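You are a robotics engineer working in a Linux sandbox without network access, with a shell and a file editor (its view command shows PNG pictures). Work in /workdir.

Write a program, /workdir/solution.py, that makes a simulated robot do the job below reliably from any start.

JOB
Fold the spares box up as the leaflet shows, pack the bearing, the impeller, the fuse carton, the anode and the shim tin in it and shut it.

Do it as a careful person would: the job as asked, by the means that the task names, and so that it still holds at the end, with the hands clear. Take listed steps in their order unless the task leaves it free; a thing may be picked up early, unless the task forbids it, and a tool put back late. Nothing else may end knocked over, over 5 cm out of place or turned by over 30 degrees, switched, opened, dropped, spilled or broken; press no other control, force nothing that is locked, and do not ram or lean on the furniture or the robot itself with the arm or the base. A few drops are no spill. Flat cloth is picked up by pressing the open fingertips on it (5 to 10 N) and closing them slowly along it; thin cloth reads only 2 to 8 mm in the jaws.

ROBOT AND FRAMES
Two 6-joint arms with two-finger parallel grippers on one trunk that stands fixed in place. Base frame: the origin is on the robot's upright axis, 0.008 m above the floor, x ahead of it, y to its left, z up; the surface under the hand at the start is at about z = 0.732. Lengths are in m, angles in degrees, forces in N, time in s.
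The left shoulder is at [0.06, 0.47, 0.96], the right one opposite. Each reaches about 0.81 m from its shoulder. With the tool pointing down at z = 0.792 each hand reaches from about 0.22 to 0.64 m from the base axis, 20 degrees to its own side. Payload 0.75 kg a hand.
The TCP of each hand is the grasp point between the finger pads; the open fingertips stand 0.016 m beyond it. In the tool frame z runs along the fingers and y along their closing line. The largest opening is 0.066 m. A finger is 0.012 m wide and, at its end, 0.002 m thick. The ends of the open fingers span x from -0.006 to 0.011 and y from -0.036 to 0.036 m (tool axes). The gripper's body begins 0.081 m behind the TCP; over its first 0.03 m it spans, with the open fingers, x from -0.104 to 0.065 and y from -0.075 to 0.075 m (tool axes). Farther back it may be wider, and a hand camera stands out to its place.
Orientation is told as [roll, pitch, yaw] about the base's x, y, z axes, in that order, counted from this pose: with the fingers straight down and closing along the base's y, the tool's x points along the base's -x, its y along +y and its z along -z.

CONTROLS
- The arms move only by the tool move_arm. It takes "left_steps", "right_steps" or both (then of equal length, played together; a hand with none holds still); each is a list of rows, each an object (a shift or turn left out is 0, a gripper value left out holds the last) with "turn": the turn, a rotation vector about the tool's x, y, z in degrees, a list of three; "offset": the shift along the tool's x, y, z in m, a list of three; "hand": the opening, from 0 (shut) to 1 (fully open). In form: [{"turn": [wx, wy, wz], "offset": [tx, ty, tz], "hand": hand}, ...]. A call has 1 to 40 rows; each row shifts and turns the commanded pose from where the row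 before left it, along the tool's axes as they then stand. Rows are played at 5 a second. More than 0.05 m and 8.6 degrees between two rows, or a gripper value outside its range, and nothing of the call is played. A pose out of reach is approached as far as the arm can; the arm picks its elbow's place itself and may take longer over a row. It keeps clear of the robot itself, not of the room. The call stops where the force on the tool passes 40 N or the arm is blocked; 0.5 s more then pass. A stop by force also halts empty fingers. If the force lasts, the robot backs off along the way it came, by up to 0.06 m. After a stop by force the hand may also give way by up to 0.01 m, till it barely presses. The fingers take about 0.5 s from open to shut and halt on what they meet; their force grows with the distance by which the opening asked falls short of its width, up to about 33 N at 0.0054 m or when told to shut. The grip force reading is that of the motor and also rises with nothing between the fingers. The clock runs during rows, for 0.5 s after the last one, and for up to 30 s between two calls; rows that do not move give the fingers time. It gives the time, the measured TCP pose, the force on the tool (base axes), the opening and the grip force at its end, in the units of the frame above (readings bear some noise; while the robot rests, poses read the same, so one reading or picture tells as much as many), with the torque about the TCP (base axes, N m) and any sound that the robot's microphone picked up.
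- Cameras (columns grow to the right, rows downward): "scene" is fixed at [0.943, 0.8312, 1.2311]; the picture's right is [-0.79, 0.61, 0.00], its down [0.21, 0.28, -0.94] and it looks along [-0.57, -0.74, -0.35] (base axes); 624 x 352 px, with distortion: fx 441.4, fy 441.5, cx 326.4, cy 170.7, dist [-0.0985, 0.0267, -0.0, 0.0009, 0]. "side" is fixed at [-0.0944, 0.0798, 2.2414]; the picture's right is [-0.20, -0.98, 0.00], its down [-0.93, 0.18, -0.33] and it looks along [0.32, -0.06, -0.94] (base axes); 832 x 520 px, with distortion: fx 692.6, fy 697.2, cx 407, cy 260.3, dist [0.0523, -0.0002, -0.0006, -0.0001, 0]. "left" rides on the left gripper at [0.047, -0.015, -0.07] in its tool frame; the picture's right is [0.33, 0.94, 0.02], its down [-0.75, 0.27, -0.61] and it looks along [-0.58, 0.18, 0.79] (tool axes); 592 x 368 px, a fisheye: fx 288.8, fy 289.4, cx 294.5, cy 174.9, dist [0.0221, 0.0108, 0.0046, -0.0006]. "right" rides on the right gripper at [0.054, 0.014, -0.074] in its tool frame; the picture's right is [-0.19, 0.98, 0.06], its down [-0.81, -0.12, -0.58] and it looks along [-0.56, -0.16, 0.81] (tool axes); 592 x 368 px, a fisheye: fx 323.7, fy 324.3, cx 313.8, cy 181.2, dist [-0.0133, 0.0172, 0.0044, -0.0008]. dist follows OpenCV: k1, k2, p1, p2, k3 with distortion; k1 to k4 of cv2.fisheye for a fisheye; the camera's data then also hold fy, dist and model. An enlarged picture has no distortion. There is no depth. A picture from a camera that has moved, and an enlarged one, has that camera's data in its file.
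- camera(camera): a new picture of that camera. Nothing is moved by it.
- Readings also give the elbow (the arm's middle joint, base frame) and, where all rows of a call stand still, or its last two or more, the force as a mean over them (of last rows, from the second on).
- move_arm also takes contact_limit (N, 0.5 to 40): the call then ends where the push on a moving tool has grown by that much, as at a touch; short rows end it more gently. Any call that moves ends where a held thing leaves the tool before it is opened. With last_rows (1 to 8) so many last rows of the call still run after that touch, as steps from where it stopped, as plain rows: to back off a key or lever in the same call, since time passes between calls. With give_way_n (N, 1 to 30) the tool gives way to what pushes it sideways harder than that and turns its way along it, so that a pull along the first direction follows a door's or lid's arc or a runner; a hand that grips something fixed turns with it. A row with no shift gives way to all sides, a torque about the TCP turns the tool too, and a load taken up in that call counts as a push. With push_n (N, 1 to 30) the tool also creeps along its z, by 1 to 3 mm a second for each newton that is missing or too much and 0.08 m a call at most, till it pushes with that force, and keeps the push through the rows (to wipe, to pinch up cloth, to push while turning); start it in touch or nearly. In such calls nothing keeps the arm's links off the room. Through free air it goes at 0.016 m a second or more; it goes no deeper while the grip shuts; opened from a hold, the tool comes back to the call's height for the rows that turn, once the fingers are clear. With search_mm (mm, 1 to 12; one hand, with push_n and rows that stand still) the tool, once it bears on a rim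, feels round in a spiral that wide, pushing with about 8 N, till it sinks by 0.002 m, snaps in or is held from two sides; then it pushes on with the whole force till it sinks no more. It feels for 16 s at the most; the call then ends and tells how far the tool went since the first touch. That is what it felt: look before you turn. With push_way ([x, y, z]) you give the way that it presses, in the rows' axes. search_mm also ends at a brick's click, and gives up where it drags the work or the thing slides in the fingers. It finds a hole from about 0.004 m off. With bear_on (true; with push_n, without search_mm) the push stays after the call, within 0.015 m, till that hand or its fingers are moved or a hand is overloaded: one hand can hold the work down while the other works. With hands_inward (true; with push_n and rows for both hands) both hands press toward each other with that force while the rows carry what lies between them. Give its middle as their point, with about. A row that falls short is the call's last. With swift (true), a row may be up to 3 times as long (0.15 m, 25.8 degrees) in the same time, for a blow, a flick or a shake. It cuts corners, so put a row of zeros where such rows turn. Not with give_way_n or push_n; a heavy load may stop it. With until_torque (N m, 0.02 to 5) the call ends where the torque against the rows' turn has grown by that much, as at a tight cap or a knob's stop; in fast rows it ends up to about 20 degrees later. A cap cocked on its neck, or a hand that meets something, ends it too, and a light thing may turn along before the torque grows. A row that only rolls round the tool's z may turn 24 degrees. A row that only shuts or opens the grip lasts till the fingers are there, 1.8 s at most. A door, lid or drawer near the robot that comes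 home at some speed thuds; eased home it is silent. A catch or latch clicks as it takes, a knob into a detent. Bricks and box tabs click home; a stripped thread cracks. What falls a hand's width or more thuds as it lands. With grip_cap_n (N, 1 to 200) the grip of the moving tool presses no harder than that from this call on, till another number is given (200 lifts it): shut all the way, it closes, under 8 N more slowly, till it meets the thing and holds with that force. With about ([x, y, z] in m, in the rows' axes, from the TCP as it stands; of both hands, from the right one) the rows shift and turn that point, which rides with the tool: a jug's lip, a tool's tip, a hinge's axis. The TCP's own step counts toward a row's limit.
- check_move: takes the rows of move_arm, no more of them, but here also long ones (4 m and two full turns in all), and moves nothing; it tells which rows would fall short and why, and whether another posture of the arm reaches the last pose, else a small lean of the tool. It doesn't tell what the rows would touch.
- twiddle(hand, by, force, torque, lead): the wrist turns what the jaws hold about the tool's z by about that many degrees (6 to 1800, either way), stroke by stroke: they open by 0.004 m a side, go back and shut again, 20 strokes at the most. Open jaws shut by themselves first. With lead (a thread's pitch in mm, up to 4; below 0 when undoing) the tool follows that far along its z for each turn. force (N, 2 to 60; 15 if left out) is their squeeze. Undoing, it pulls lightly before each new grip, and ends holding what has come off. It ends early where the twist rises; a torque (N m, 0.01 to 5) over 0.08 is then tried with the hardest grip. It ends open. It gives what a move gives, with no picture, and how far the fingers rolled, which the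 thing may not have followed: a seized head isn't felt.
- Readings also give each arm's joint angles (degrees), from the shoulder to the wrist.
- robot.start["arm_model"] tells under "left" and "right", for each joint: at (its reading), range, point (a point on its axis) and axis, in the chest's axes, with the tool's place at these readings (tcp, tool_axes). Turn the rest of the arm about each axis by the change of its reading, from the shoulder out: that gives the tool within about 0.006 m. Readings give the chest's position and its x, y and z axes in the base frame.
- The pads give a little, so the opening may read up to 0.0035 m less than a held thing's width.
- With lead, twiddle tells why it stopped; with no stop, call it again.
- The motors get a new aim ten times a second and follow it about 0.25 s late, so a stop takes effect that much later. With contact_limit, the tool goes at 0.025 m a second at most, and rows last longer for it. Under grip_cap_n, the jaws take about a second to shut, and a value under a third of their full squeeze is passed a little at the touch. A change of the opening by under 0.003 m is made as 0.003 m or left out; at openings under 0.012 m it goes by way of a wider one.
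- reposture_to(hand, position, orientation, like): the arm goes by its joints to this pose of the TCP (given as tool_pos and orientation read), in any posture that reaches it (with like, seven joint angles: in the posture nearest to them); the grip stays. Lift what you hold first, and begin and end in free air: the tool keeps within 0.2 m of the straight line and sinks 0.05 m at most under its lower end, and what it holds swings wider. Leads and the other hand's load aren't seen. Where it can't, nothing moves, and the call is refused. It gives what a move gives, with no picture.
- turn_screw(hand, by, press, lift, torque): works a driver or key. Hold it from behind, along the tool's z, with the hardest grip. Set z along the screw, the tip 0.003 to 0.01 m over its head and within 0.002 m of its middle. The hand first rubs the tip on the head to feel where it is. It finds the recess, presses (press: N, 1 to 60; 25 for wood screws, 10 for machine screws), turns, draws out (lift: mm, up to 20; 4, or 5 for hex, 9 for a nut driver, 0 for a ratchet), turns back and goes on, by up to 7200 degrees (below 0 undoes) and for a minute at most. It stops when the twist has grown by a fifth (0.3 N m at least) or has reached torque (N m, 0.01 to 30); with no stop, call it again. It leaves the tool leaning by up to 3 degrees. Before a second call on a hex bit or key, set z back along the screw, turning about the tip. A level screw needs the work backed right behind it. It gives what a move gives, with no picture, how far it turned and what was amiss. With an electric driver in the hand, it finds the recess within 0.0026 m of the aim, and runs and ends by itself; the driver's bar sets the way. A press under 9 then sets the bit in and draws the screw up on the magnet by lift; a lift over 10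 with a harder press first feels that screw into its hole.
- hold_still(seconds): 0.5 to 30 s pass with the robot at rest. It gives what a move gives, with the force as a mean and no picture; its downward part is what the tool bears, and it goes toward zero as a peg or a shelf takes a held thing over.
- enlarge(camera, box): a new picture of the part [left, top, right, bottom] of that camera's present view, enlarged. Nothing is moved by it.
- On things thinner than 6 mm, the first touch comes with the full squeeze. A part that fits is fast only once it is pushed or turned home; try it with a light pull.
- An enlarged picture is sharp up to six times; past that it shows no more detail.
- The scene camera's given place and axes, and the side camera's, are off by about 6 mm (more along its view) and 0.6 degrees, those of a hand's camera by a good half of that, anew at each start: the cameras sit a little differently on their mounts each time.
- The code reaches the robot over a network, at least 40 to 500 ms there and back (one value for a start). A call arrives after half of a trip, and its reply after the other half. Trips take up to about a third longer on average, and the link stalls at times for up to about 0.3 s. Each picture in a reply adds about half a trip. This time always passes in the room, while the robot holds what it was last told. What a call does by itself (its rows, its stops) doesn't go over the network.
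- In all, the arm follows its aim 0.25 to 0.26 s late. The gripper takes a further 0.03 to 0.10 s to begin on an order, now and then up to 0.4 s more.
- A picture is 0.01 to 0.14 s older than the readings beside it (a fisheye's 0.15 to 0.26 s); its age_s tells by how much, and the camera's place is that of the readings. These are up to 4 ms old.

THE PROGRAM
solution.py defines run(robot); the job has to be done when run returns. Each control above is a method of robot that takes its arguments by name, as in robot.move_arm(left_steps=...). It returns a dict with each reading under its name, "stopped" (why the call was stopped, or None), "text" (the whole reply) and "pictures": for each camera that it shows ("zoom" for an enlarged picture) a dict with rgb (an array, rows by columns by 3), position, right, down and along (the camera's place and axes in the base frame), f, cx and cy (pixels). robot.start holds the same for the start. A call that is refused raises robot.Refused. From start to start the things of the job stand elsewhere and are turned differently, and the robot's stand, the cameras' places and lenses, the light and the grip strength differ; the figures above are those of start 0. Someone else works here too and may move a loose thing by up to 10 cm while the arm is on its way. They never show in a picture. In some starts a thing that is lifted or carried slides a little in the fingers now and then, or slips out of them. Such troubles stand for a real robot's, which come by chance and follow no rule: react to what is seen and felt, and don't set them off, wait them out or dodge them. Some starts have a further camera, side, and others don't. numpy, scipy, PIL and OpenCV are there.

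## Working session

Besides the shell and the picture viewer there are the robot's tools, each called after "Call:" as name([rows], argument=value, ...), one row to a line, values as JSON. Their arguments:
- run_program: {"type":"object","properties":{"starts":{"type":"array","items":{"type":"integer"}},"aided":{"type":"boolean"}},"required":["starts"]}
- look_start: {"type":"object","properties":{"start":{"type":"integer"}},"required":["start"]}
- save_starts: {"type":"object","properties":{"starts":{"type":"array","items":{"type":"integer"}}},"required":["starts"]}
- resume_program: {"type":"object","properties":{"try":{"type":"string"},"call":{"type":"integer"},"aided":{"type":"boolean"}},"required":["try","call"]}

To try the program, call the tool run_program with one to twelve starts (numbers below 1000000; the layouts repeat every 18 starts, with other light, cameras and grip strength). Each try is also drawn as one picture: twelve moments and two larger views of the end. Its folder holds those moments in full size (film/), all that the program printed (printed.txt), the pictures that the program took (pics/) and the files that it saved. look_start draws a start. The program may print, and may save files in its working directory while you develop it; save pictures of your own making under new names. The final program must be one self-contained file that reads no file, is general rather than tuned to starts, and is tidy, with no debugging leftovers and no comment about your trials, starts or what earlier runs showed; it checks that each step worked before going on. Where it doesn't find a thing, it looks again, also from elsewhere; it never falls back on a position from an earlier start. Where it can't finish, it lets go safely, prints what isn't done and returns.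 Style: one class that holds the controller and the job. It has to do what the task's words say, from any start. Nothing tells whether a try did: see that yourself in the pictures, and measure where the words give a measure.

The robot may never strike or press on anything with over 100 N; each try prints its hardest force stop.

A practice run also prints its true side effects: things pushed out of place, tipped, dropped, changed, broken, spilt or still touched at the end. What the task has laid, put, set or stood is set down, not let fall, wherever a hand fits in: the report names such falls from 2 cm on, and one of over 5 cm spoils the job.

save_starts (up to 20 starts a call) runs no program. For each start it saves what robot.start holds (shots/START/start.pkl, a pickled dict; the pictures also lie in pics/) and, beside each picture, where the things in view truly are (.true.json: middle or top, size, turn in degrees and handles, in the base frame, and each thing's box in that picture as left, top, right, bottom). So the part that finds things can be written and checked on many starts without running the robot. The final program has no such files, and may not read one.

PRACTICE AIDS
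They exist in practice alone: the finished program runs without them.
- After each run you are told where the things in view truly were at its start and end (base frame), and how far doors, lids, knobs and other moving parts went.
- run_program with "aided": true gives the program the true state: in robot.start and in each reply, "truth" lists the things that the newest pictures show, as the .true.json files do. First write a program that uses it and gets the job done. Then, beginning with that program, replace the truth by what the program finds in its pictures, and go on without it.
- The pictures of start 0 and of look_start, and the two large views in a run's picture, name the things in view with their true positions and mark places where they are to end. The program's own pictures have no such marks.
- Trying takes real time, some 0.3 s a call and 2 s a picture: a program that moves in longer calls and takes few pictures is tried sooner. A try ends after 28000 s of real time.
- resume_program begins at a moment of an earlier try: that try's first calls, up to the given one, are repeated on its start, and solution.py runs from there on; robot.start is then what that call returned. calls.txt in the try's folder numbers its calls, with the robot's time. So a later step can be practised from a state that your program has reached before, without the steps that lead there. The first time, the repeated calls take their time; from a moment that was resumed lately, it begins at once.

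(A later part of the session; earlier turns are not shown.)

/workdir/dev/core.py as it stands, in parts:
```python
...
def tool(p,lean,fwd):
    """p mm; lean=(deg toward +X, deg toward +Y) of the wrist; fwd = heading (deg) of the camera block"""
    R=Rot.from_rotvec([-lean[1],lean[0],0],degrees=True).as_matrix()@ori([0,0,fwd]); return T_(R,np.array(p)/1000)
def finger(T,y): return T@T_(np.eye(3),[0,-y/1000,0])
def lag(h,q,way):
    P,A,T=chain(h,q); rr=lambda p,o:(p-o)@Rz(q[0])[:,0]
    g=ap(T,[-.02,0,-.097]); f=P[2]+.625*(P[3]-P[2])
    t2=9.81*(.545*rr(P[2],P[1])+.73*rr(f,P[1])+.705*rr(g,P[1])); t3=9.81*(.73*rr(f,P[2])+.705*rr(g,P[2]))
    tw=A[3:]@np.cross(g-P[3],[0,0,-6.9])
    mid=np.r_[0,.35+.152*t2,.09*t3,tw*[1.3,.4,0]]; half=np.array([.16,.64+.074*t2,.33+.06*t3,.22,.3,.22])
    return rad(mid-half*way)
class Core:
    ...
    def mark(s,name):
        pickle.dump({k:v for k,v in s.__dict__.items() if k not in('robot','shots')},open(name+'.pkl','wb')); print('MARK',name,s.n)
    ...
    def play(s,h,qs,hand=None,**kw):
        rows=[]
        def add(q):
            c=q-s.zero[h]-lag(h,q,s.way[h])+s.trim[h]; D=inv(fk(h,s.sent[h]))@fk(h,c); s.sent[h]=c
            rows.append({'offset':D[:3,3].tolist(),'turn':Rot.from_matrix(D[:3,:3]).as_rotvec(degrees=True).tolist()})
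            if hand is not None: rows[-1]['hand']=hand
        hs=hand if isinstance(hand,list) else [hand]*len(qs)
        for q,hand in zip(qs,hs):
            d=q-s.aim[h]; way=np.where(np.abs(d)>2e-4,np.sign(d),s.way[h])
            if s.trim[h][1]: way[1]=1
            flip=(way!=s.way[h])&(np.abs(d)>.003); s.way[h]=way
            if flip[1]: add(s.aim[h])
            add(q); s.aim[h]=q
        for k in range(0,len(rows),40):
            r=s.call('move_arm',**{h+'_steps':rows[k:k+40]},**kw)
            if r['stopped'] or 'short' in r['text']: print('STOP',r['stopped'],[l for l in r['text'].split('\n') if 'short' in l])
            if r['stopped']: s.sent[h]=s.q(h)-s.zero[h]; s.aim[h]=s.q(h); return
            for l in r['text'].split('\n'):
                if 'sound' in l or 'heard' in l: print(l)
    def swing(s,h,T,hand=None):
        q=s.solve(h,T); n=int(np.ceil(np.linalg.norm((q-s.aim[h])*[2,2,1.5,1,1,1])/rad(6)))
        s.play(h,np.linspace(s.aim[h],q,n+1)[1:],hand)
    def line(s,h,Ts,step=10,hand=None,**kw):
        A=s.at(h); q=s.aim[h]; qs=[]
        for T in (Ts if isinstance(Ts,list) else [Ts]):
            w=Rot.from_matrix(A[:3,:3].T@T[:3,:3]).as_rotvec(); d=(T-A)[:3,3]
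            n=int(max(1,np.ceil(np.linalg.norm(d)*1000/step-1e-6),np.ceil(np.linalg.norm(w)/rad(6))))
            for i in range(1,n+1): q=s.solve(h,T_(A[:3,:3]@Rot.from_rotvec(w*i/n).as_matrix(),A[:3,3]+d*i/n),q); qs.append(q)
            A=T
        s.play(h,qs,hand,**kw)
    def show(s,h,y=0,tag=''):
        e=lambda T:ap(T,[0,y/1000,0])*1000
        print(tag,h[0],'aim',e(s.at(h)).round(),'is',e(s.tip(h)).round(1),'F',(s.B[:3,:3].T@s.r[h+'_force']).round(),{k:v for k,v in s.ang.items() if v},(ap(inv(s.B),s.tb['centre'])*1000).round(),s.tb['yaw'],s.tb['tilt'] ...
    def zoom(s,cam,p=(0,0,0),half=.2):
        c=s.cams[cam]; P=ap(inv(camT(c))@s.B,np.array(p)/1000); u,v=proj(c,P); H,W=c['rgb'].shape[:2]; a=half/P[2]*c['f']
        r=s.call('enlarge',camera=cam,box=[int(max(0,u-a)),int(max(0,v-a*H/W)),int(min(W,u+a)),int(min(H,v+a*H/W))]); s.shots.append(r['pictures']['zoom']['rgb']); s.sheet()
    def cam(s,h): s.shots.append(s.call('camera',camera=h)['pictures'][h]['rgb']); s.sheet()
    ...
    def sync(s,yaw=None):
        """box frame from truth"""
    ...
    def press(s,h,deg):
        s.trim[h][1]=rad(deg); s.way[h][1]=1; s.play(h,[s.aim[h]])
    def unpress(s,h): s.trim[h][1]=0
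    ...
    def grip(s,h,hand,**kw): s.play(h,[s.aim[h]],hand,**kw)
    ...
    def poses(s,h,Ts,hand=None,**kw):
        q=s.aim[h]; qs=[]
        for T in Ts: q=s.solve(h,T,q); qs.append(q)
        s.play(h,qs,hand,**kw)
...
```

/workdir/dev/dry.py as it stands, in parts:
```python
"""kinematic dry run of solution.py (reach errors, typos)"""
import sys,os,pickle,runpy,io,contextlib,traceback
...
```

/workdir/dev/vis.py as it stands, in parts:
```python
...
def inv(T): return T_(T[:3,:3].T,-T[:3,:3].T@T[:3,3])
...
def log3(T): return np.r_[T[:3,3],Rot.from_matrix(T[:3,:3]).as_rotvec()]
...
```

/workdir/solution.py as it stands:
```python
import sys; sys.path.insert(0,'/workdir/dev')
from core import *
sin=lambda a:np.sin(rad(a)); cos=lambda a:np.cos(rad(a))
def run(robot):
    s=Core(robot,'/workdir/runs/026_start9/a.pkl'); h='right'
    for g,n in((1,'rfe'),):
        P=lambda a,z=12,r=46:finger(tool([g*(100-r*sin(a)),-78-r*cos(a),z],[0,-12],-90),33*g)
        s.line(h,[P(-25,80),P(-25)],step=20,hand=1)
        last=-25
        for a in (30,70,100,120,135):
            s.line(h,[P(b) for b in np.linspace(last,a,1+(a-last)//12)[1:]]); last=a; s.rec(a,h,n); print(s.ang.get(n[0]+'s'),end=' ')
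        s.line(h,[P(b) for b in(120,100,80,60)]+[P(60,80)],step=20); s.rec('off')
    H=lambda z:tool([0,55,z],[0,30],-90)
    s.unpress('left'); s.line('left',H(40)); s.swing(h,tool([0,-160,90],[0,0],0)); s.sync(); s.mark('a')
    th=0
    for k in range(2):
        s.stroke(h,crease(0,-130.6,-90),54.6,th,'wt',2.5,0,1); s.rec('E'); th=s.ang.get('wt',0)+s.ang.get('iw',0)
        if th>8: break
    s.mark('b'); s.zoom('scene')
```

View /workdir/dev/top.png

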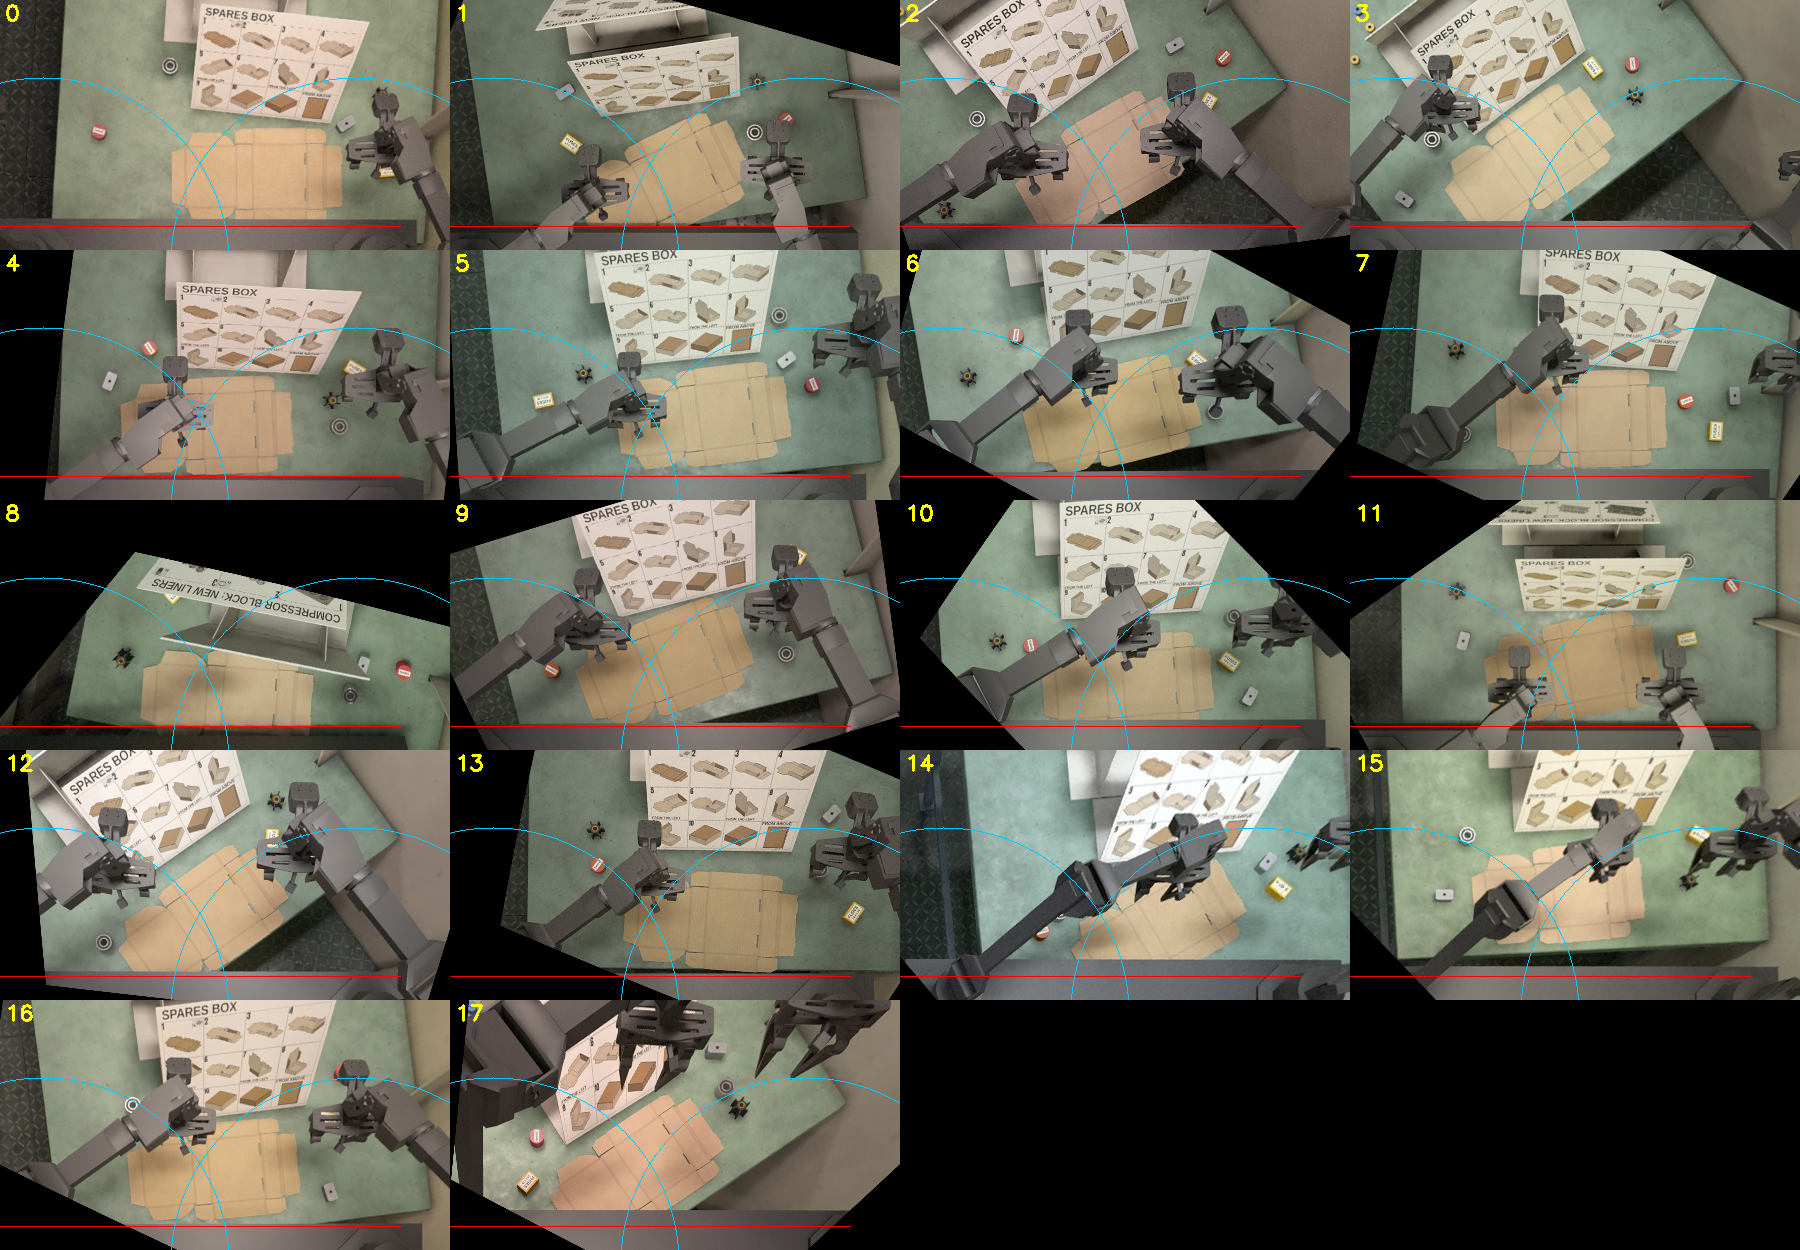

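```bash
cd /workdir && python3 - <<'E'
import re
p='dev/core.py'; t=open(p).read()
old=t[t.index("        def add(q):"):t.index("        hs=hand if")]
new='''        def add(q):
            c=q-s.zero[h]-lag(h,q,s.way[h])+s.trim[h]; D=log3(inv(fk(h,s.sent[h]))@fk(h,c))
            for c in np.linspace(s.sent[h],c,2+int(max(np.linalg.norm(D[:3])/.047,np.linalg.norm(D[3:])/rad(8.2))))[1:]:
                D=log3(inv(fk(h,s.sent[h]))@fk(h,c)); s.sent[h]=c
                rows.append({'offset':D[:3].tolist(),'turn':np.degrees(D[3:]).tolist()})
                if hand is not None: rows[-1]['hand']=hand
'''
open(p,'w').write(t.replace(old,new))
p='solution.py'; t=open(p).read()
t=t.replace("s.line('left',H(40));","s.line('left',[H(70),tool([0,130,70],[0,30],-90)],step=20);")
open(p,'w').write(t)
E
python3 dev/dry.py; cat runs/027_start9/printed.txt; tail -5 runs/027_start9/calls.txt | cut -c1-200
```

```text
dry ok
30:30 w66 N0 P-6 @0,0,16 | 83 70:76 w66 N0 P-5 @0,0,16 | 83 100:108 w66 N0 P3 @0,0,16 | 73 120:130 w66 N0 P4 @0,0,16 | 72 135:143 w66 N0 P2 @0,0,16 | 67 off:rfe73 iw1 rbe-1 lbe-18 ls78 lfe87 w66 N0 P-8 @0,0,16
Traceback (most recent call last):
  File "solution.py", line 14, in run
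    s.unpress('left'); s.line('left',H(40)); s.swing(h,tool([0,-160,90],[0,0],0)); s.sync(); s.mark('a')
                       ~~~~~~^^^^^^^^^^^^^^
  File "/workdir/dev/core.py", line 73, in line
    s.play(h,qs,hand,**kw)
    ~~~~~~^^^^^^^^^^^^^^^^
  File "/workdir/dev/core.py", line 58, in play
    r=s.call('move_arm',**{h+'_steps':rows[k:k+40]},**kw)
  File "/workdir/dev/core.py", line 30, in call
    r=getattr(s.robot,name)(**kw); s.n+=1
Refused: row 1 steps farther than a row can; nothing moved
102 173.6 s move_arm
103 175.0 s move_arm
104 175.9 s move_arm
105 176.9 s move_arm
106 179.7 s move_arm
```

Call:
resume_program(try="026_start9", call=99, aided=true)

```text
start 9: the program ran to its end; ended at 204 s after 20 calls; force stops 0; side effects: none; picture: runs/028_start9/film.png
truly, at the start (base frame, m): spares box middle [0.381, -0.103, 0.743], turned 21.0 degrees; bearing middle [0.384, -0.399, 0.752], turned 77.0 degrees; spares box inside top [0.38, -0.101, 0.744], turned 21.0 degrees; impeller middle [0.495, -0.364, 0.752], turned 123.0 degrees; fuse carton middle [0.675, -0.428, 0.751], turned -122.0 degrees; anode middle [0.54, 0.221, 0.751], turned 127.0 degrees; shim tin middle [0.339, 0.292, 0.752], turned -120.0 degrees; spares box lid middle [0.308, 0.091, 0.743], turned to 0.0 degrees (shut 90.0, open 0.0); spares box back wall middle [0.343, -0.003, 0.743], turned to -0.0 degrees (shut 90.0, open 0.0); spares box inner wall middle [0.438, -0.254, 0.743], turned to -0.0 degrees (shut 90.0, open 0.0); spares box right lid wing middle [0.411, 0.133, 0.743], turned to 0.0 degrees (shut 90.0, open 0.0); spares box wall top middle [0.428, -0.228, 0.743], turned to -0.0 degrees (shut 90.0, open 0.0); spares box left front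 ear middle [0.305, -0.246, 0.743], turned to -0.0 degrees (shut 90.0, open 0.0); spares box right back ear middle [0.457, 0.039, 0.743], turned to 0.0 degrees (shut 90.0, open 0.0); spares box front wall middle [0.418, -0.202, 0.743], turned to -0.0 degrees (shut 90.0, open 0.0); spares box lid flap middle [0.274, 0.182, 0.743], turned to 0.0 degrees (shut 90.0, open 0.0)
truly, at the end (base frame, m): spares box middle [0.371, -0.119, 0.743], turned 16.0 degrees; bearing middle [0.384, -0.399, 0.752], turned 77.0 degrees; spares box inside top [0.371, -0.117, 0.745], turned 16.0 degrees; impeller middle [0.495, -0.364, 0.752], turned 123.0 degrees; fuse carton middle [0.675, -0.428, 0.751], turned -122.0 degrees; anode middle [0.54, 0.221, 0.751], turned 127.0 degrees; shim tin middle [0.339, 0.292, 0.752], turned -120.0 degrees; spares box inner wall middle [0.417, -0.273, 0.748], turned to -1.1 degrees (shut 90.0, open 0.0); spares box wall top middle [0.409, -0.247, 0.744], turned to 10.9 degrees (shut 90.0, open 0.0); spares box back wall middle [0.341, -0.017, 0.743], turned to 0.0 degrees (shut 90.0, open 0.0); spares box front wall middle [0.402, -0.221, 0.743], turned to -0.0 degrees (shut 90.0, open 0.0); spares box lid middle [0.313, 0.08, 0.743], turned to 0.0 degrees (shut 90.0, open 0.0); spares box right front ear middle [0.473, -0.179, 0.776], turned to 72.8 degrees (shut 90.0, open 0.0); spares box left front ear middle [0.324, -0.215, 0.773], turned to 87.4 degrees (shut 90.0, open 0.0); spares box right back ear middle [0.444, 0.013, 0.765], turned to -1.2 degrees (shut 90.0, open 0.0); spares box left back ear middle [0.237, -0.049, 0.765], turned to -17.7 degrees (shut 90.0, open 0.0)
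truly, parts that move: spares box lid turns from 90 (shut) to 0 (open) degrees: 0 at the start, 0 to 0 on the way, 0 at the end; spares box back wall turns from 90 (shut) to 0 (open) degrees: -0 at the start, -0 to -0 on the way, 0 at the end; spares box inner wall turns from 90 (shut) to 0 (open) degrees: -0 at the start, -1.1 to 14.6 on the way, -1.1 at the end; spares box right lid wing turns from 90 (shut) to 0 (open) degrees: 0 at the start, 0 to 0 on the way, 0 at the end; spares box wall top turns from 90 (shut) to 0 (open) degrees: -0 at the start, -0 to 33.4 on the way, 10.9 at the end; spares box left front ear turns from 90 (shut) to 0 (open) degrees: -0 at the start, -0 to 87.4 on the way, 87.4 at the end; spares box right back ear turns from 90 (shut) to 0 (open) degrees: 0 at the start, -1.2 to 0 on the way, -1.2 at the end; spares box front wall turns from 90 (shut) to 0 (open) degrees: -0 at the start, -0.1 to -0 on the way, -0 at the end
30:30 w66 N0 P-6 @0,0,16 | 83 70:76 w66 N0 P-5 @0,0,16 | 83 100:109 w66 N0 P3 @0,0,16 | 74 120:131 w66 N0 P4 @0,0,16 | 72 135:144 w66 N0 P3 @0,0,16 | 68 off:rfe73 iw1 rbe-1 lbe-18 ls78 rs67 w66 N0 P-8 @0,0,16
MARK a 109
c:0 w60 N10 P25 @1,-1,16 | 21:16 w59 N10 P24 @1,-1,16 | 38:33 w53 N6 P23 @1,-1,16 | off:11 w65 N0 P-9 @-0,-0,16 | 
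E:iw-1 wt11 rfe73 lfe87 rbe-1 lbe-18 w65 N0 P-8 @-0,-0,16
MARK b 118
```

```bash
cd /workdir && cat > solution.py <<'E'
import sys; sys.path.insert(0,'/workdir/dev')
from core import *
sin=lambda a:np.sin(rad(a)); cos=lambda a:np.cos(rad(a))
def run(robot):
    s=Core(robot,'/workdir/runs/028_start9/b.pkl'); h='right'
    def rec(a): print(a,*[f"{k}{s.ang.get(k,'?')}" for k in('fw','wt','iw','lfe','rfe','ls','rs')],end=' '); s.rec('',h,'x'); print()
    P=lambda y,z:tool([0,y-5,z],[0,-20],-90)
    s.swing(h,P(-196,50),hand=.6); s.line(h,[P(-196,12),P(-196,3)])
    H=lambda z:tool([0,40,z],[0,25],90)
    s.swing('left',H(80)); s.line('left',[H(14),H(5)],step=20); s.press('left',2.5)
    def A(a): r=np.interp(a,[0,15,45],[104,95,85]); return P(-82-r*cos(a),max(3,r*sin(a)))
    last=-5
    for a in (10,30,60,90,108):
        s.line(h,[A(b) for b in np.linspace(last,a,1+(a-last)//5)[1:]]); last=a; rec(a)
    s.zoom('scene'); s.line(h,[A(b) for b in range(100,25,-10)]+[P(-170,130)],step=20); rec('off')
    Q=lambda y,z,w=66,l=0:finger(tool([0,y,z],[0,l],0),w/2)
    s.swing(h,Q(-170,130),hand=1); s.mark('a')
    s.line(h,[Q(-170,60)]+[Q(-82-88*cos(a),88*sin(a)) for a in range(35,101,13)],step=15); rec('B100')
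    for As in((115,130,145),(160,170,180)):
        s.line(h,[Q(-82-42*cos(a),50+42*sin(a)) for a in As]); rec(As[-1])
    s.zoom('scene'); s.mark('b')
    for As in((0,10,20),(30,40,50),(60,70),(80,90)):
        ws=[12+35*cos(a)+max(0,20-a)*.5 for a in As]
        s.poses(h,[Q(-73+35*cos(a),50-35*sin(a),w) for a,w in zip(As,ws)],[w/66 for w in ws],grip_cap_n=200); rec(180+As[-1])
    s.grip(h,0); rec('shut'); s.cam(h); s.grip(h,.5); rec('open'); s.line(h,Q(-62,100,33),step=20); rec('off'); s.cam(h); s.zoom('scene'); s.mark('c')
E
python3 dev/dry.py
```

```text
dry ok
```

Call:
resume_program(try="028_start9", call=118, aided=true)

```text
start 9: the program ran to its end; ended at 251 s after 27 calls; force stops 0; side effects: none; picture: runs/029_start9/film.png
truly, at the start (base frame, m): spares box middle [0.381, -0.103, 0.743], turned 21.0 degrees; bearing middle [0.384, -0.399, 0.752], turned 77.0 degrees; spares box inside top [0.38, -0.101, 0.744], turned 21.0 degrees; impeller middle [0.495, -0.364, 0.752], turned 123.0 degrees; fuse carton middle [0.675, -0.428, 0.751], turned -122.0 degrees; anode middle [0.54, 0.221, 0.751], turned 127.0 degrees; shim tin middle [0.339, 0.292, 0.752], turned -120.0 degrees; spares box lid middle [0.308, 0.091, 0.743], turned to 0.0 degrees (shut 90.0, open 0.0); spares box back wall middle [0.343, -0.003, 0.743], turned to -0.0 degrees (shut 90.0, open 0.0); spares box inner wall middle [0.438, -0.254, 0.743], turned to -0.0 degrees (shut 90.0, open 0.0); spares box right lid wing middle [0.411, 0.133, 0.743], turned to 0.0 degrees (shut 90.0, open 0.0); spares box wall top middle [0.428, -0.228, 0.743], turned to -0.0 degrees (shut 90.0, open 0.0); spares box left front ear middle [0.305, -0.246, 0.743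], turned to -0.0 degrees (shut 90.0, open 0.0); spares box right back ear middle [0.457, 0.039, 0.743], turned to 0.0 degrees (shut 90.0, open 0.0); spares box front wall middle [0.418, -0.202, 0.743], turned to -0.0 degrees (shut 90.0, open 0.0); spares box lid flap middle [0.274, 0.182, 0.743], turned to 0.0 degrees (shut 90.0, open 0.0)
truly, at the end (base frame, m): spares box middle [0.374, -0.12, 0.743], turned 16.0 degrees; bearing middle [0.384, -0.399, 0.752], turned 77.0 degrees; spares box inside top [0.373, -0.119, 0.745], turned 16.0 degrees; impeller middle [0.495, -0.364, 0.752], turned 123.0 degrees; fuse carton middle [0.675, -0.428, 0.751], turned -122.0 degrees; anode middle [0.54, 0.221, 0.751], turned 127.0 degrees; shim tin middle [0.339, 0.292, 0.752], turned -120.0 degrees; spares box back wall middle [0.344, -0.018, 0.743], turned to -0.0 degrees (shut 90.0, open 0.0); spares box inner wall middle [0.403, -0.221, 0.813], turned to 3.9 degrees (shut 90.0, open 0.0); spares box wall top middle [0.405, -0.226, 0.786], turned to 43.3 degrees (shut 90.0, open 0.0); spares box left side middle [0.276, -0.149, 0.767], turned to 78.8 degrees (shut 90.0, open 0.0); spares box right side middle [0.473, -0.091, 0.767], turned to 74.1 degrees (shut 90.0, open 0.0); spares box right back ear middle [0.443, 0.011, 0.766], turned to -1.2 degrees (shut 90.0, open 0.0); spares box front wall middle [0.401, -0.213, 0.763], turned to 53.5 degrees (shut 90.0, open 0.0); spares box left back ear middle [0.239, -0.051, 0.765], turned to -17.7 degrees (shut 90.0, open 0.0); spares box right front ear middle [0.47, -0.181, 0.774], turned to 76.2 degrees (shut 90.0, open 0.0)
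truly, parts that move: spares box lid turns from 90 (shut) to 0 (open) degrees: 0 at the start, 0 to 0 on the way, 0 at the end; spares box back wall turns from 90 (shut) to 0 (open) degrees: -0 at the start, -0 to -0 on the way, -0 at the end; spares box inner wall turns from 90 (shut) to 0 (open) degrees: -0 at the start, -1.1 to 16.1 on the way, 3.9 at the end; spares box right lid wing turns from 90 (shut) to 0 (open) degrees: 0 at the start, 0 to 0 on the way, 0 at the end; spares box wall top turns from 90 (shut) to 0 (open) degrees: -0 at the start, -0 to 85 on the way, 43.3 at the end; spares box left front ear turns from 90 (shut) to 0 (open) degrees: -0 at the start, -0 to 132.7 on the way, 120.1 at the end; spares box right back ear turns from 90 (shut) to 0 (open) degrees: 0 at the start, -1.2 to 0 on the way, -1.2 at the end; spares box front wall turns from 90 (shut) to 0 (open) degrees: -0 at the start, -0.1 to 97.8 on the way, 53.5 at the end
10 fw3 wt16 iw3 lfe? rfe73 ls78 rs67 :None w38 N0 P-8 @1,-3,16 | 
30 fw12 wt30 iw10 lfe? rfe73 ls78 rs67 :None w38 N0 P-8 @1,-3,16 | 
60 fw43 wt32 iw9 lfe87 rfe73 ls78 rs67 :None w38 N0 P-9 @1,-3,16 | 
90 fw74 wt29 iw7 lfe87 rfe83 ls78 rs67 :None w38 N0 P3 @1,-3,16 | 
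108 fw92 wt27 iw7 lfe102 rfe102 ls78 rs68 :None w38 N0 P3 @1,-3,16 | 
off fw45 wt16 iw1 lfe88 rfe? ls78 rs68 :None w38 N0 P-9 @1,-3,16 | 
MARK a 131
B100 fw91 wt21 iw3 lfe94 rfe97 ls78 rs68 :None w66 N0 P-0 @1,-4,16 | 
145 fw96 wt36 iw10 lfe123 rfe111 ls76 rs69 :None w66 N0 P6 @1,-4,16 | 
180 fw98 wt54 iw14 lfe129 rfe128 ls75 rs75 :None w66 N0 P20 @1,-4,16 | 
MARK b 135
200 fw96 wt60 iw16 lfe132 rfe131 ls79 rs79 :None w44 N0 P30 @2,-3,17 | 
230 fw95 wt64 iw16 lfe132 rfe131 ls80 rs80 :None w35 N2 P18 @2,-3,17 | 
250 fw93 wt71 iw13 lfe133 rfe131 ls84 rs84 :None w25 N3 P24 @2,-8,17 | 
270 fw86 wt80 iw11 lfe123 rfe121 ls85 rs? :None w12 N0 P10 @5,-11,17 | 
shut fw80 wt85 iw12 lfe117 rfe114 ls85 rs? :None w0 N26 P9 @5,-14,17 | 
open fw89 wt80 iw10 lfe120 rfe117 ls86 rs? :None w33 N0 P6 @5,-12,17 | 
off fw54 wt43 iw4 lfe? rfe76 ls79 rs74 :None w33 N0 P-8 @2,-2,16 | 
MARK c 145
```

View /workdir/runs/029_start9/sheet.png

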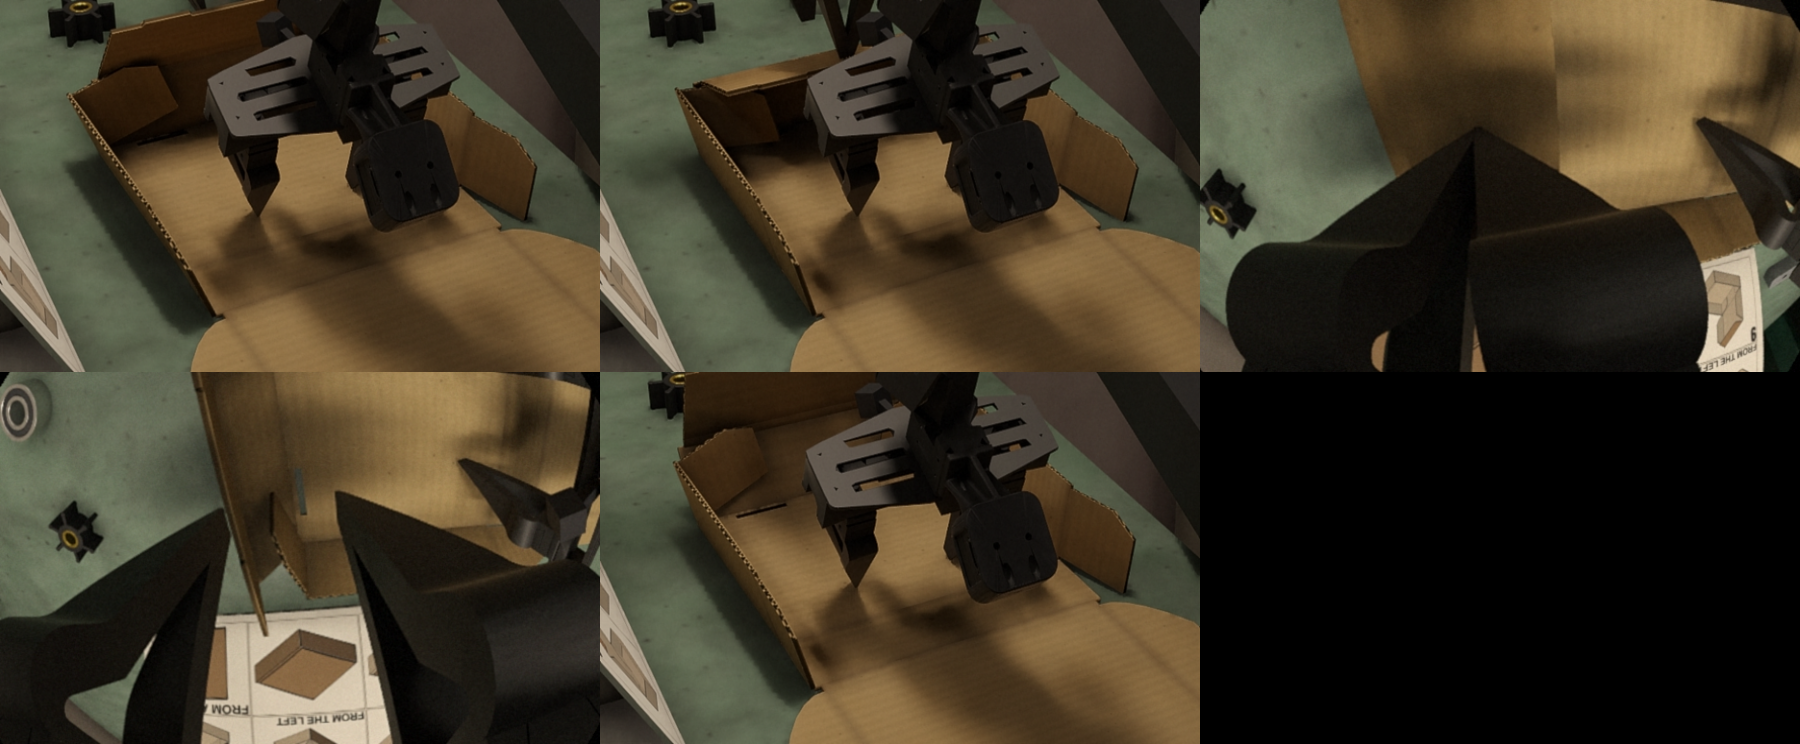

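```bash
cd /workdir; cat runs/024_start9/printed.txt; cat runs/024_start9/solution.py 2>/dev/null; ls runs/024_start9; python3 - <<'E'
import json
for t in json.load(open('/workdir/shots/9/pics/000_scene.true.json'))['things']:
    if 'wall' in t['name'] or 'side' in t['name'] or t['name']=='spares box': print(t)
E
```

```text
 l aim [18. 55.  6.] is [16.8 53.   2.6] F [-4. 17. 20.] {'rs': 29, 'ls': 7} [-0. -1.  0.] 19.0 0
 l aim [-48.  55.   6.] is [-49.2  53.2   2.6] F [-4. 17. 20.] {'rs': 29, 'ls': 7} [-0. -1.  0.] 19.0 0
d:29 w66 N0 P7 @-0,-2,19 | 29:41 w66 N0 P-6 @-0,-2,19 | 41:52 w66 N0 P-7 @-1,-3,19 | 45:54 w66 N0 P-7 @-1,-3,19 | 60:67 w66 N0 P-8 @-1,-3,19 | 75:78 w66 N0 P-8 @-1,-4,19 | 90:89 w66 N0 P-8 @-3,-5,18 | 110:102 w66 N0 P-9 @-5,-6,17 | 130:113 w66 N1 P-4 @-5,-6,17 | 150:129 w66 N0 P8 @-5,-6,17 | 165:136 w66 N0 P11 @-5,-6,17 | 178:137 w66 N0 P15 @-5,-6,17 | off:74 w66 N0 P-6 @-5,-6,17 | 
MARK rs 59
 l aim [48. 55.  6.] is [49.9 52.9  2.6] F [-3. 16. 20.] {'rs': 74, 'rbe': -1, 'rfe': -1, 'ls': 7} [ 1. -3.  0.] 17.0 0
 l aim [-18.  55.   6.] is [-16.1  52.7   2.6] F [-3. 16. 20.] {'rs': 74, 'rbe': -1, 'rfe': -1, 'ls': 7} [ 1. -3.  0.] 17.0 0
d:7 w66 N0 P5 @1,-3,17 | 7:7 w66 N0 P13 @3,-3,17 | 19:9 w66 N0 P-8 @4,-3,18 | 45:27 w66 N0 P-11 @7,-3,18 | 60:40 w66 N0 P-7 @9,-3,18 | 75:59 w66 N1 P6 @10,-2,18 | 90:75 w66 N0 P4 @10,-2,18 | 110:91 w66 N0 P7 @10,-2,18 | 130:112 w66 N0 P6 @10,-2,18 | 150:134 w66 N0 P10 @10,-2,18 | 165:140 w66 N0 P22 @10,-2,18 | 178:147 w66 N0 P29 @10,-2,18 | off:78 w66 N0 P-8 @10,-2,18 | 
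MARK ls 78
import sys; sys.path.insert(0,'/workdir/dev')
from core import *
sin=lambda a:np.sin(rad(a)); cos=lambda a:np.cos(rad(a))
def run(robot):
    s=Core(robot,'/workdir/runs/021_start9/rs0.pkl'); h='right'
    s.swing(h,tool([100,-50,80],[0,-10],-90),hand=1)
    for g,n,th in((1,'rs',29),(-1,'ls',7)):
        H=lambda z:tool([-g*15,55,z],[0,30],-90)
        s.swing('left',H(70),hand=1); s.line('left',[H(18),H(6)]); s.press('left',2.5); s.show('left',33); s.show('left',-33)
        P=lambda u,z,l=0:finger(tool([g*(96.6+u),-35,z],[-g*l,-12],-90),33*g)
        s0=49*sin(th)-1; u0=49*cos(th)
        s.line(h,[P(u0+5,70),P(u0+5,14),P(u0+5,3)],step=15); s.rec('d',h,n)
        s0=min(s0,12)
        for a in (th,th+12,45,60,75,90): s.line(h,P(49*cos(a)-9*cos(a)-3,max(3,49*sin(a)-s0-3))); s.rec(a,h,n)
        for a in (110,130,150,165,178): s.line(h,P(36*cos(a)-3*sin(a),36*sin(a)+4,-2)); s.rec(a,h,n)
        s.cam(h)
        s.line(h,[P(36*cos(a),36*sin(a)+4,-2) for a in(160,140,120,100,80)]+[P(10,70)]); s.rec('off',h,n); print()
        s.unpress('left'); s.line('left',H(70)); s.sync(); s.mark(n)
    s.zoom('scene')
calls.txt
film
film.png
ls.pkl
pics
printed.txt
rs.pkl
sheet.png
solution.py
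{'name': 'spares box', 'centre': [0.381, -0.103, 0.743], 'size': [0.193, 0.163, 0.003], 'yaw': 21.0, 'tilt': 0, 'foot_top_z': [0.741, 0.744], 'box': [226, 175, 325, 223]}
{'name': 'spares box inside', 'top': [0.38, -0.101, 0.744], 'size': [0.166, 0.126], 'yaw': 21.0}
{'name': 'spares box back wall', 'centre': [0.343, -0.003, 0.743], 'moves': 'turns', 'axis': [0.94, 0.35, 0.0], 'pivot': [0.352, -0.026, 0.743], 'now': -0.0, 'shut_open': [90.0, 0.0], 'box': [254, 199, 337, 233]}
{'name': 'spares box inner wall', 'centre': [0.438, -0.254, 0.743], 'handles': [[0.443, -0.269, 0.743]], 'moves': 'turns', 'axis': [-0.94, -0.35, 0.0], 'pivot': [0.429, -0.231, 0.743], 'now': -0.0, 'shut_open': [90.0, 0.0], 'box': [214, 162, 281, 185]}
{'name': 'spares box wall top', 'centre': [0.428, -0.228, 0.743], 'moves': 'turns', 'axis': [-0.94, -0.35, 0.0], 'pivot': [0.427, -0.225, 0.743], 'now': -0.0, 'shut_open': [90.0, 0.0], 'box': [219, 168, 282, 185]}
{'name': 'spares box front wall', 'centre': [0.418, -0.202, 0.743], 'moves': 'turns', 'axis': [-0.94, -0.35, 0.0], 'pivot': [0.41, -0.179, 0.743], 'now': -0.0, 'shut_open': [90.0, 0.0], 'box': [218, 168, 292, 194]}
```

```bash
cd /workdir && cat > solution.py <<'E'
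import sys; sys.path.insert(0,'/workdir/dev')
from core import *
sin=lambda a:np.sin(rad(a)); cos=lambda a:np.cos(rad(a))
U=lambda a:np.array([-cos(a),sin(a)])
def link(fw,c2,d,r): return np.array([-81.8,0])+48.8*U(fw)+6.8*U(fw+c2)+r*U(d)
def run(robot):
    s=Core(robot,'/workdir/runs/029_start9/a.pkl'); h='right'
    def rec(a): print(a,*[f"{k}{s.ang.get(k,'?')}" for k in('fw','wt','iw','lfe','rfe','ls','rs')],end=' '); s.rec('',h,'x'); print()
    H=lambda z,y=65:tool([0,y,z],[0,32],90)
    s.unpress('left'); s.line('left',[H(25,40),H(25)],step=20); s.sync(); s.line('left',[H(14),H(5)]); s.press('left',2.5)
    G=lambda p,l:tool([-20,*p],[-12,l],0)
    s.swing(h,G(link(45,16,62,75),-28),hand=.6); s.line(h,G(link(45,16,62,18),-28),step=15); s.grip(h,0,grip_cap_n=200); rec('grip')
    for ts in((.1,.2,.3,.4,.5),(.6,.7,.8),(.9,1)):
        s.line(h,[G(link(45-27*t,16+19*min(1,2*t),62+72*t,18),-28+77*t) for t in ts]); rec(ts[-1])
    s.zoom('scene')
    s.line(h,G(link(42,17,97,18),7)); s.grip(h,.6); rec('open'); s.line(h,G(link(42,17,97,70),7),step=20); rec('off'); s.sync(); s.mark('a')
    def Q(fw,c2,d,l):
        a=link(fw,c2,d,35)+1.5*U(d+90); b=link(fw,0,0,0)-6.8*U(fw)+1.5*U(fw+90)*-1
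        a=link(fw,c2,d,35)-1.5*U(d+90); w=(a-b)@[cos(l),-sin(l)]
        return finger(tool([0,*a],[0,l],0),w/2),w/66
    K=np.array([(45,17,100,-20),(62,28,145,-20),(74,36,178,-20),(82,45,205,-15),(86,65,232,-8),(88,80,253,-3),(90,90,270,0)])
    T,w=Q(*K[0]); s.line(h,[finger(tool([0,-140,120],[0,-20],0),22),finger(tool([0,-135,75],[0,-20],0),22)],step=20,hand=44/66)
    for k in K[:3]: s.line(h,finger(tool([0,*(link(*k[:3],35)-1.5*U(k[2]+90))],[0,-20],0),22)); rec(k)
    for a,b in zip(K[2:],K[3:]):
        L=[Q(*k) for k in np.linspace(a,b,4)[1:]]; s.poses(h,[l[0] for l in L],[l[1] for l in L]); rec(b)
    s.grip(h,0); rec('shut'); s.cam(h); s.mark('b'); s.grip(h,.5); rec('open'); s.line(h,tool([0,-78,100],[0,0],0),step=20); rec('off'); s.cam(h); s.mark('c')
E
python3 dev/dry.py
```

```text
dry ok
```

Call:
resume_program(try="029_start9", call=131, aided=true)

```text
start 9: the program ran to its end; ended at 276 s after 28 calls; force stops 1, the hardest at 43 N; side effects: none; picture: runs/030_start9/film.png
truly, at the start (base frame, m): spares box middle [0.381, -0.103, 0.743], turned 21.0 degrees; bearing middle [0.384, -0.399, 0.752], turned 77.0 degrees; spares box inside top [0.38, -0.101, 0.744], turned 21.0 degrees; impeller middle [0.495, -0.364, 0.752], turned 123.0 degrees; fuse carton middle [0.675, -0.428, 0.751], turned -122.0 degrees; anode middle [0.54, 0.221, 0.751], turned 127.0 degrees; shim tin middle [0.339, 0.292, 0.752], turned -120.0 degrees; spares box lid middle [0.308, 0.091, 0.743], turned to 0.0 degrees (shut 90.0, open 0.0); spares box back wall middle [0.343, -0.003, 0.743], turned to -0.0 degrees (shut 90.0, open 0.0); spares box inner wall middle [0.438, -0.254, 0.743], turned to -0.0 degrees (shut 90.0, open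 0.0); spares box right lid wing middle [0.411, 0.133, 0.743], turned to 0.0 degrees (shut 90.0, open 0.0); spares box wall top middle [0.428, -0.228, 0.743], turned to -0.0 degrees (shut 90.0, open 0.0); spares box left front ear middle [0.305, -0.246, 0.743], turned to -0.0 degrees (shut 90.0, open 0.0); spares box right back ear middle [0.457, 0.039, 0.743], turned to 0.0 degrees (shut 90.0, open 0.0); spares box front wall middle [0.418, -0.202, 0.743], turned to -0.0 degrees (shut 90.0, open 0.0); spares box lid flap middle [0.274, 0.182, 0.743], turned to 0.0 degrees (shut 90.0, open 0.0)
truly, at the end (base frame, m): spares box middle [0.362, -0.098, 0.743], turned 17.0 degrees; bearing middle [0.384, -0.399, 0.752], turned 77.0 degrees; spares box inside top [0.362, -0.097, 0.745], turned 17.0 degrees; impeller middle [0.495, -0.364, 0.752], turned 123.0 degrees; fuse carton middle [0.675, -0.428, 0.751], turned -122.0 degrees; anode middle [0.54, 0.221, 0.751], turned 127.0 degrees; shim tin middle [0.339, 0.292, 0.752], turned -120.0 degrees; spares box back wall middle [0.33, 0.003, 0.743], turned to -0.0 degrees (shut 90.0, open 0.0); spares box inner wall middle [0.393, -0.198, 0.811], turned to 1.5 degrees (shut 90.0, open 0.0); spares box wall top middle [0.395, -0.204, 0.785], turned to 51.4 degrees (shut 90.0, open 0.0); spares box front wall middle [0.391, -0.191, 0.762], turned to 51.8 degrees (shut 90.0, open 0.0); spares box right back ear middle [0.43, 0.033, 0.766], turned to -1.2 degrees (shut 90.0, open 0.0); spares box right side middle [0.461, -0.068, 0.767], turned to 74.1 degrees (shut 90.0, open 0.0); spares box right front ear middle [0.46, -0.157, 0.774], turned to 75.4 degrees (shut 90.0, open 0.0); spares box left side middle [0.266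, -0.129, 0.767], turned to 78.8 degrees (shut 90.0, open 0.0); spares box left front ear middle [0.317, -0.196, 0.773], turned to 87.5 degrees (shut 90.0, open 0.0)
truly, parts that move: spares box lid turns from 90 (shut) to 0 (open) degrees: 0 at the start, 0 to 0 on the way, -0 at the end; spares box back wall turns from 90 (shut) to 0 (open) degrees: -0 at the start, -0 to 0.1 on the way, -0 at the end; spares box inner wall turns from 90 (shut) to 0 (open) degrees: -0 at the start, -1.1 to 14.7 on the way, 1.5 at the end; spares box right lid wing turns from 90 (shut) to 0 (open) degrees: 0 at the start, 0 to 0 on the way, 0 at the end; spares box wall top turns from 90 (shut) to 0 (open) degrees: -0 at the start, -0 to 101.1 on the way, 51.4 at the end; spares box left front ear turns from 90 (shut) to 0 (open) degrees: -0 at the start, -0 to 119.2 on the way, 87.5 at the end; spares box right back ear turns from 90 (shut) to 0 (open) degrees: 0 at the start, -1.2 to 0 on the way, -1.2 at the end; spares box front wall turns from 90 (shut) to 0 (open) degrees: -0 at the start, -0 to 92.7 on the way, 51.8 at the end
grip fw46 wt16 iw1 lfe87 rfe73 ls? rs? :None w2 N33 P4 @1,-3,17 | 
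0.5 fw35 wt49 iw15 lfe87 rfe73 ls? rs? :None w2 N33 P6 @1,-3,17 | 
0.8 fw26 wt80 iw15 lfe87 rfe73 ls? rs? :None w2 N33 P6 @1,-3,17 | 
1 fw20 wt101 iw15 lfe87 rfe83 ls? rs? :None w2 N33 P7 @1,-4,17 | 
open fw41 wt51 iw1 lfe87 rfe73 ls? rs? :None w40 N0 P-5 @1,-4,17 | 
off fw41 wt51 iw1 lfe87 rfe? ls? rs69 :None w40 N0 P-10 @1,-4,17 | 
MARK a 146
[ 45  17 100 -20] fw44 wt52 iw1 lfe87 rfe73 ls? rs? :None w44 N0 P2 @-0,0,17 | 
[ 62  28 145 -20] fw66 wt65 iw2 lfe87 rfe81 ls? rs? :None w44 N0 P4 @-0,0,17 | 
[ 74  36 178 -20] fw81 wt76 iw5 lfe102 rfe113 ls? rs? :None w44 N1 P9 @-0,0,17 | 
[ 82  45 205 -15] fw92 wt78 iw8 lfe119 rfe134 ls? rs84 :None w36 N4 P22 @-0,0,17 | 
STOP stopped in row 3 (right hand): the force on the tool passed its limit at 43 N (the readings are from after the stop); the commanded pose is now the measured one []
[ 86  65 232  -8] fw89 wt82 iw7 lfe114 rfe127 ls? rs86 :None w38 N0 P1 @1,1,17 | 
[ 88  80 253  -3] fw91 wt87 iw6 lfe116 rfe127 ls? rs92 :None w23 N16 P29 @4,4,18 | 
[ 90  90 270   0] fw91 wt89 iw4 lfe116 rfe127 ls? rs92 :None w20 N31 P31 @5,4,18 | 
shut fw91 wt90 iw2 lfe116 rfe127 ls? rs92 :None w19 N30 P32 @5,4,18 | 
MARK b 156
open fw91 wt90 iw3 lfe115 rfe126 ls? rs92 :None w33 N0 P28 @5,6,18 | 
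off fw52 wt51 iw2 lfe88 rfe75 ls79 rs74 :None w33 N0 P-8 @-5,29,17 | 
MARK c 159
```

```bash
cd /workdir && cat > solution.py <<'E'
import sys; sys.path.insert(0,'/workdir/dev')
from core import *
sin=lambda a:np.sin(rad(a)); cos=lambda a:np.cos(rad(a))
U=lambda a:np.array([-cos(a),sin(a)])
def link(fw,c2,d,r): return np.array([-81.8,0])+48.8*U(fw)+6.8*U(fw+c2)+r*U(d)
def run(robot):
    s=Core(robot,'/workdir/runs/028_start9/b.pkl'); h='right'
    def rec(a): print(a,*[f"{k}{s.ang[k]}" for k in('fw','wt','iw','lfe','rfe','ls','rs') if k in s.ang],end=' '); s.rec('',h,'x'); print()
    S=lambda y,z,a,w:finger(tool([0,y,z],[0,a],0),w/2)
    s.line(h,[S(-134,14,-2,58),S(-134,4,-2,58)],hand=58/66,step=15); s.press(h,2.5); rec('p'); s.show(h,29)
    s.grip(h,42/66,grip_cap_n=12); rec('c'); w=s.r[h+'_opening']*1000; y=-134-(58-w)/2
    for A in ((3,9,15,21),(27,33,38),(44,50)):
        s.poses(h,[S(y+1+.15*a,3,a,w-.04*a) for a in A],(w-10)/66); rec(A[-1])
    s.cam(h); s.trim[h][1]=rad(.8); s.grip(h,(w+6)/66)
    s.poses(h,[S(y+.1*a,3,a,w+6) for a in range(44,0,-6)]); s.unpress(h); s.line(h,S(y,75,0,w+6),step=15); rec('off'); s.sync(); s.mark('a')
    if s.ang.get('iw',30)<10: return
    P=lambda y,z:tool([0,y-5,z],[0,-20],-90)
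    s.swing(h,P(-196,60),hand=.6); s.line(h,[P(-192,8)],step=15)
    H=lambda z,y=65:tool([0,y,z],[0,32],90)
    s.swing('left',H(80)); s.line('left',[H(14),H(5)],step=20); s.press('left',2.5)
    def A(a): r=np.interp(a,[5,20,50],[100,82,72]); return P(-82-r*cos(a),max(3,r*sin(a)))
    last=5
    for a in (20,50,80,95,110):
        s.line(h,[A(b) for b in np.linspace(last,a,1+(a-last)//7)[1:]]); last=a; rec(a)
    s.zoom('scene'); s.line(h,[A(b) for b in range(100,35,-10)]+[P(-170,130)],step=20); rec('off')
    s.swing(h,finger(tool([0,-140,120],[0,-20],0),22),hand=44/66); s.sync(); s.mark('b')
E
python3 dev/dry.py
```

```text
dry ok
```

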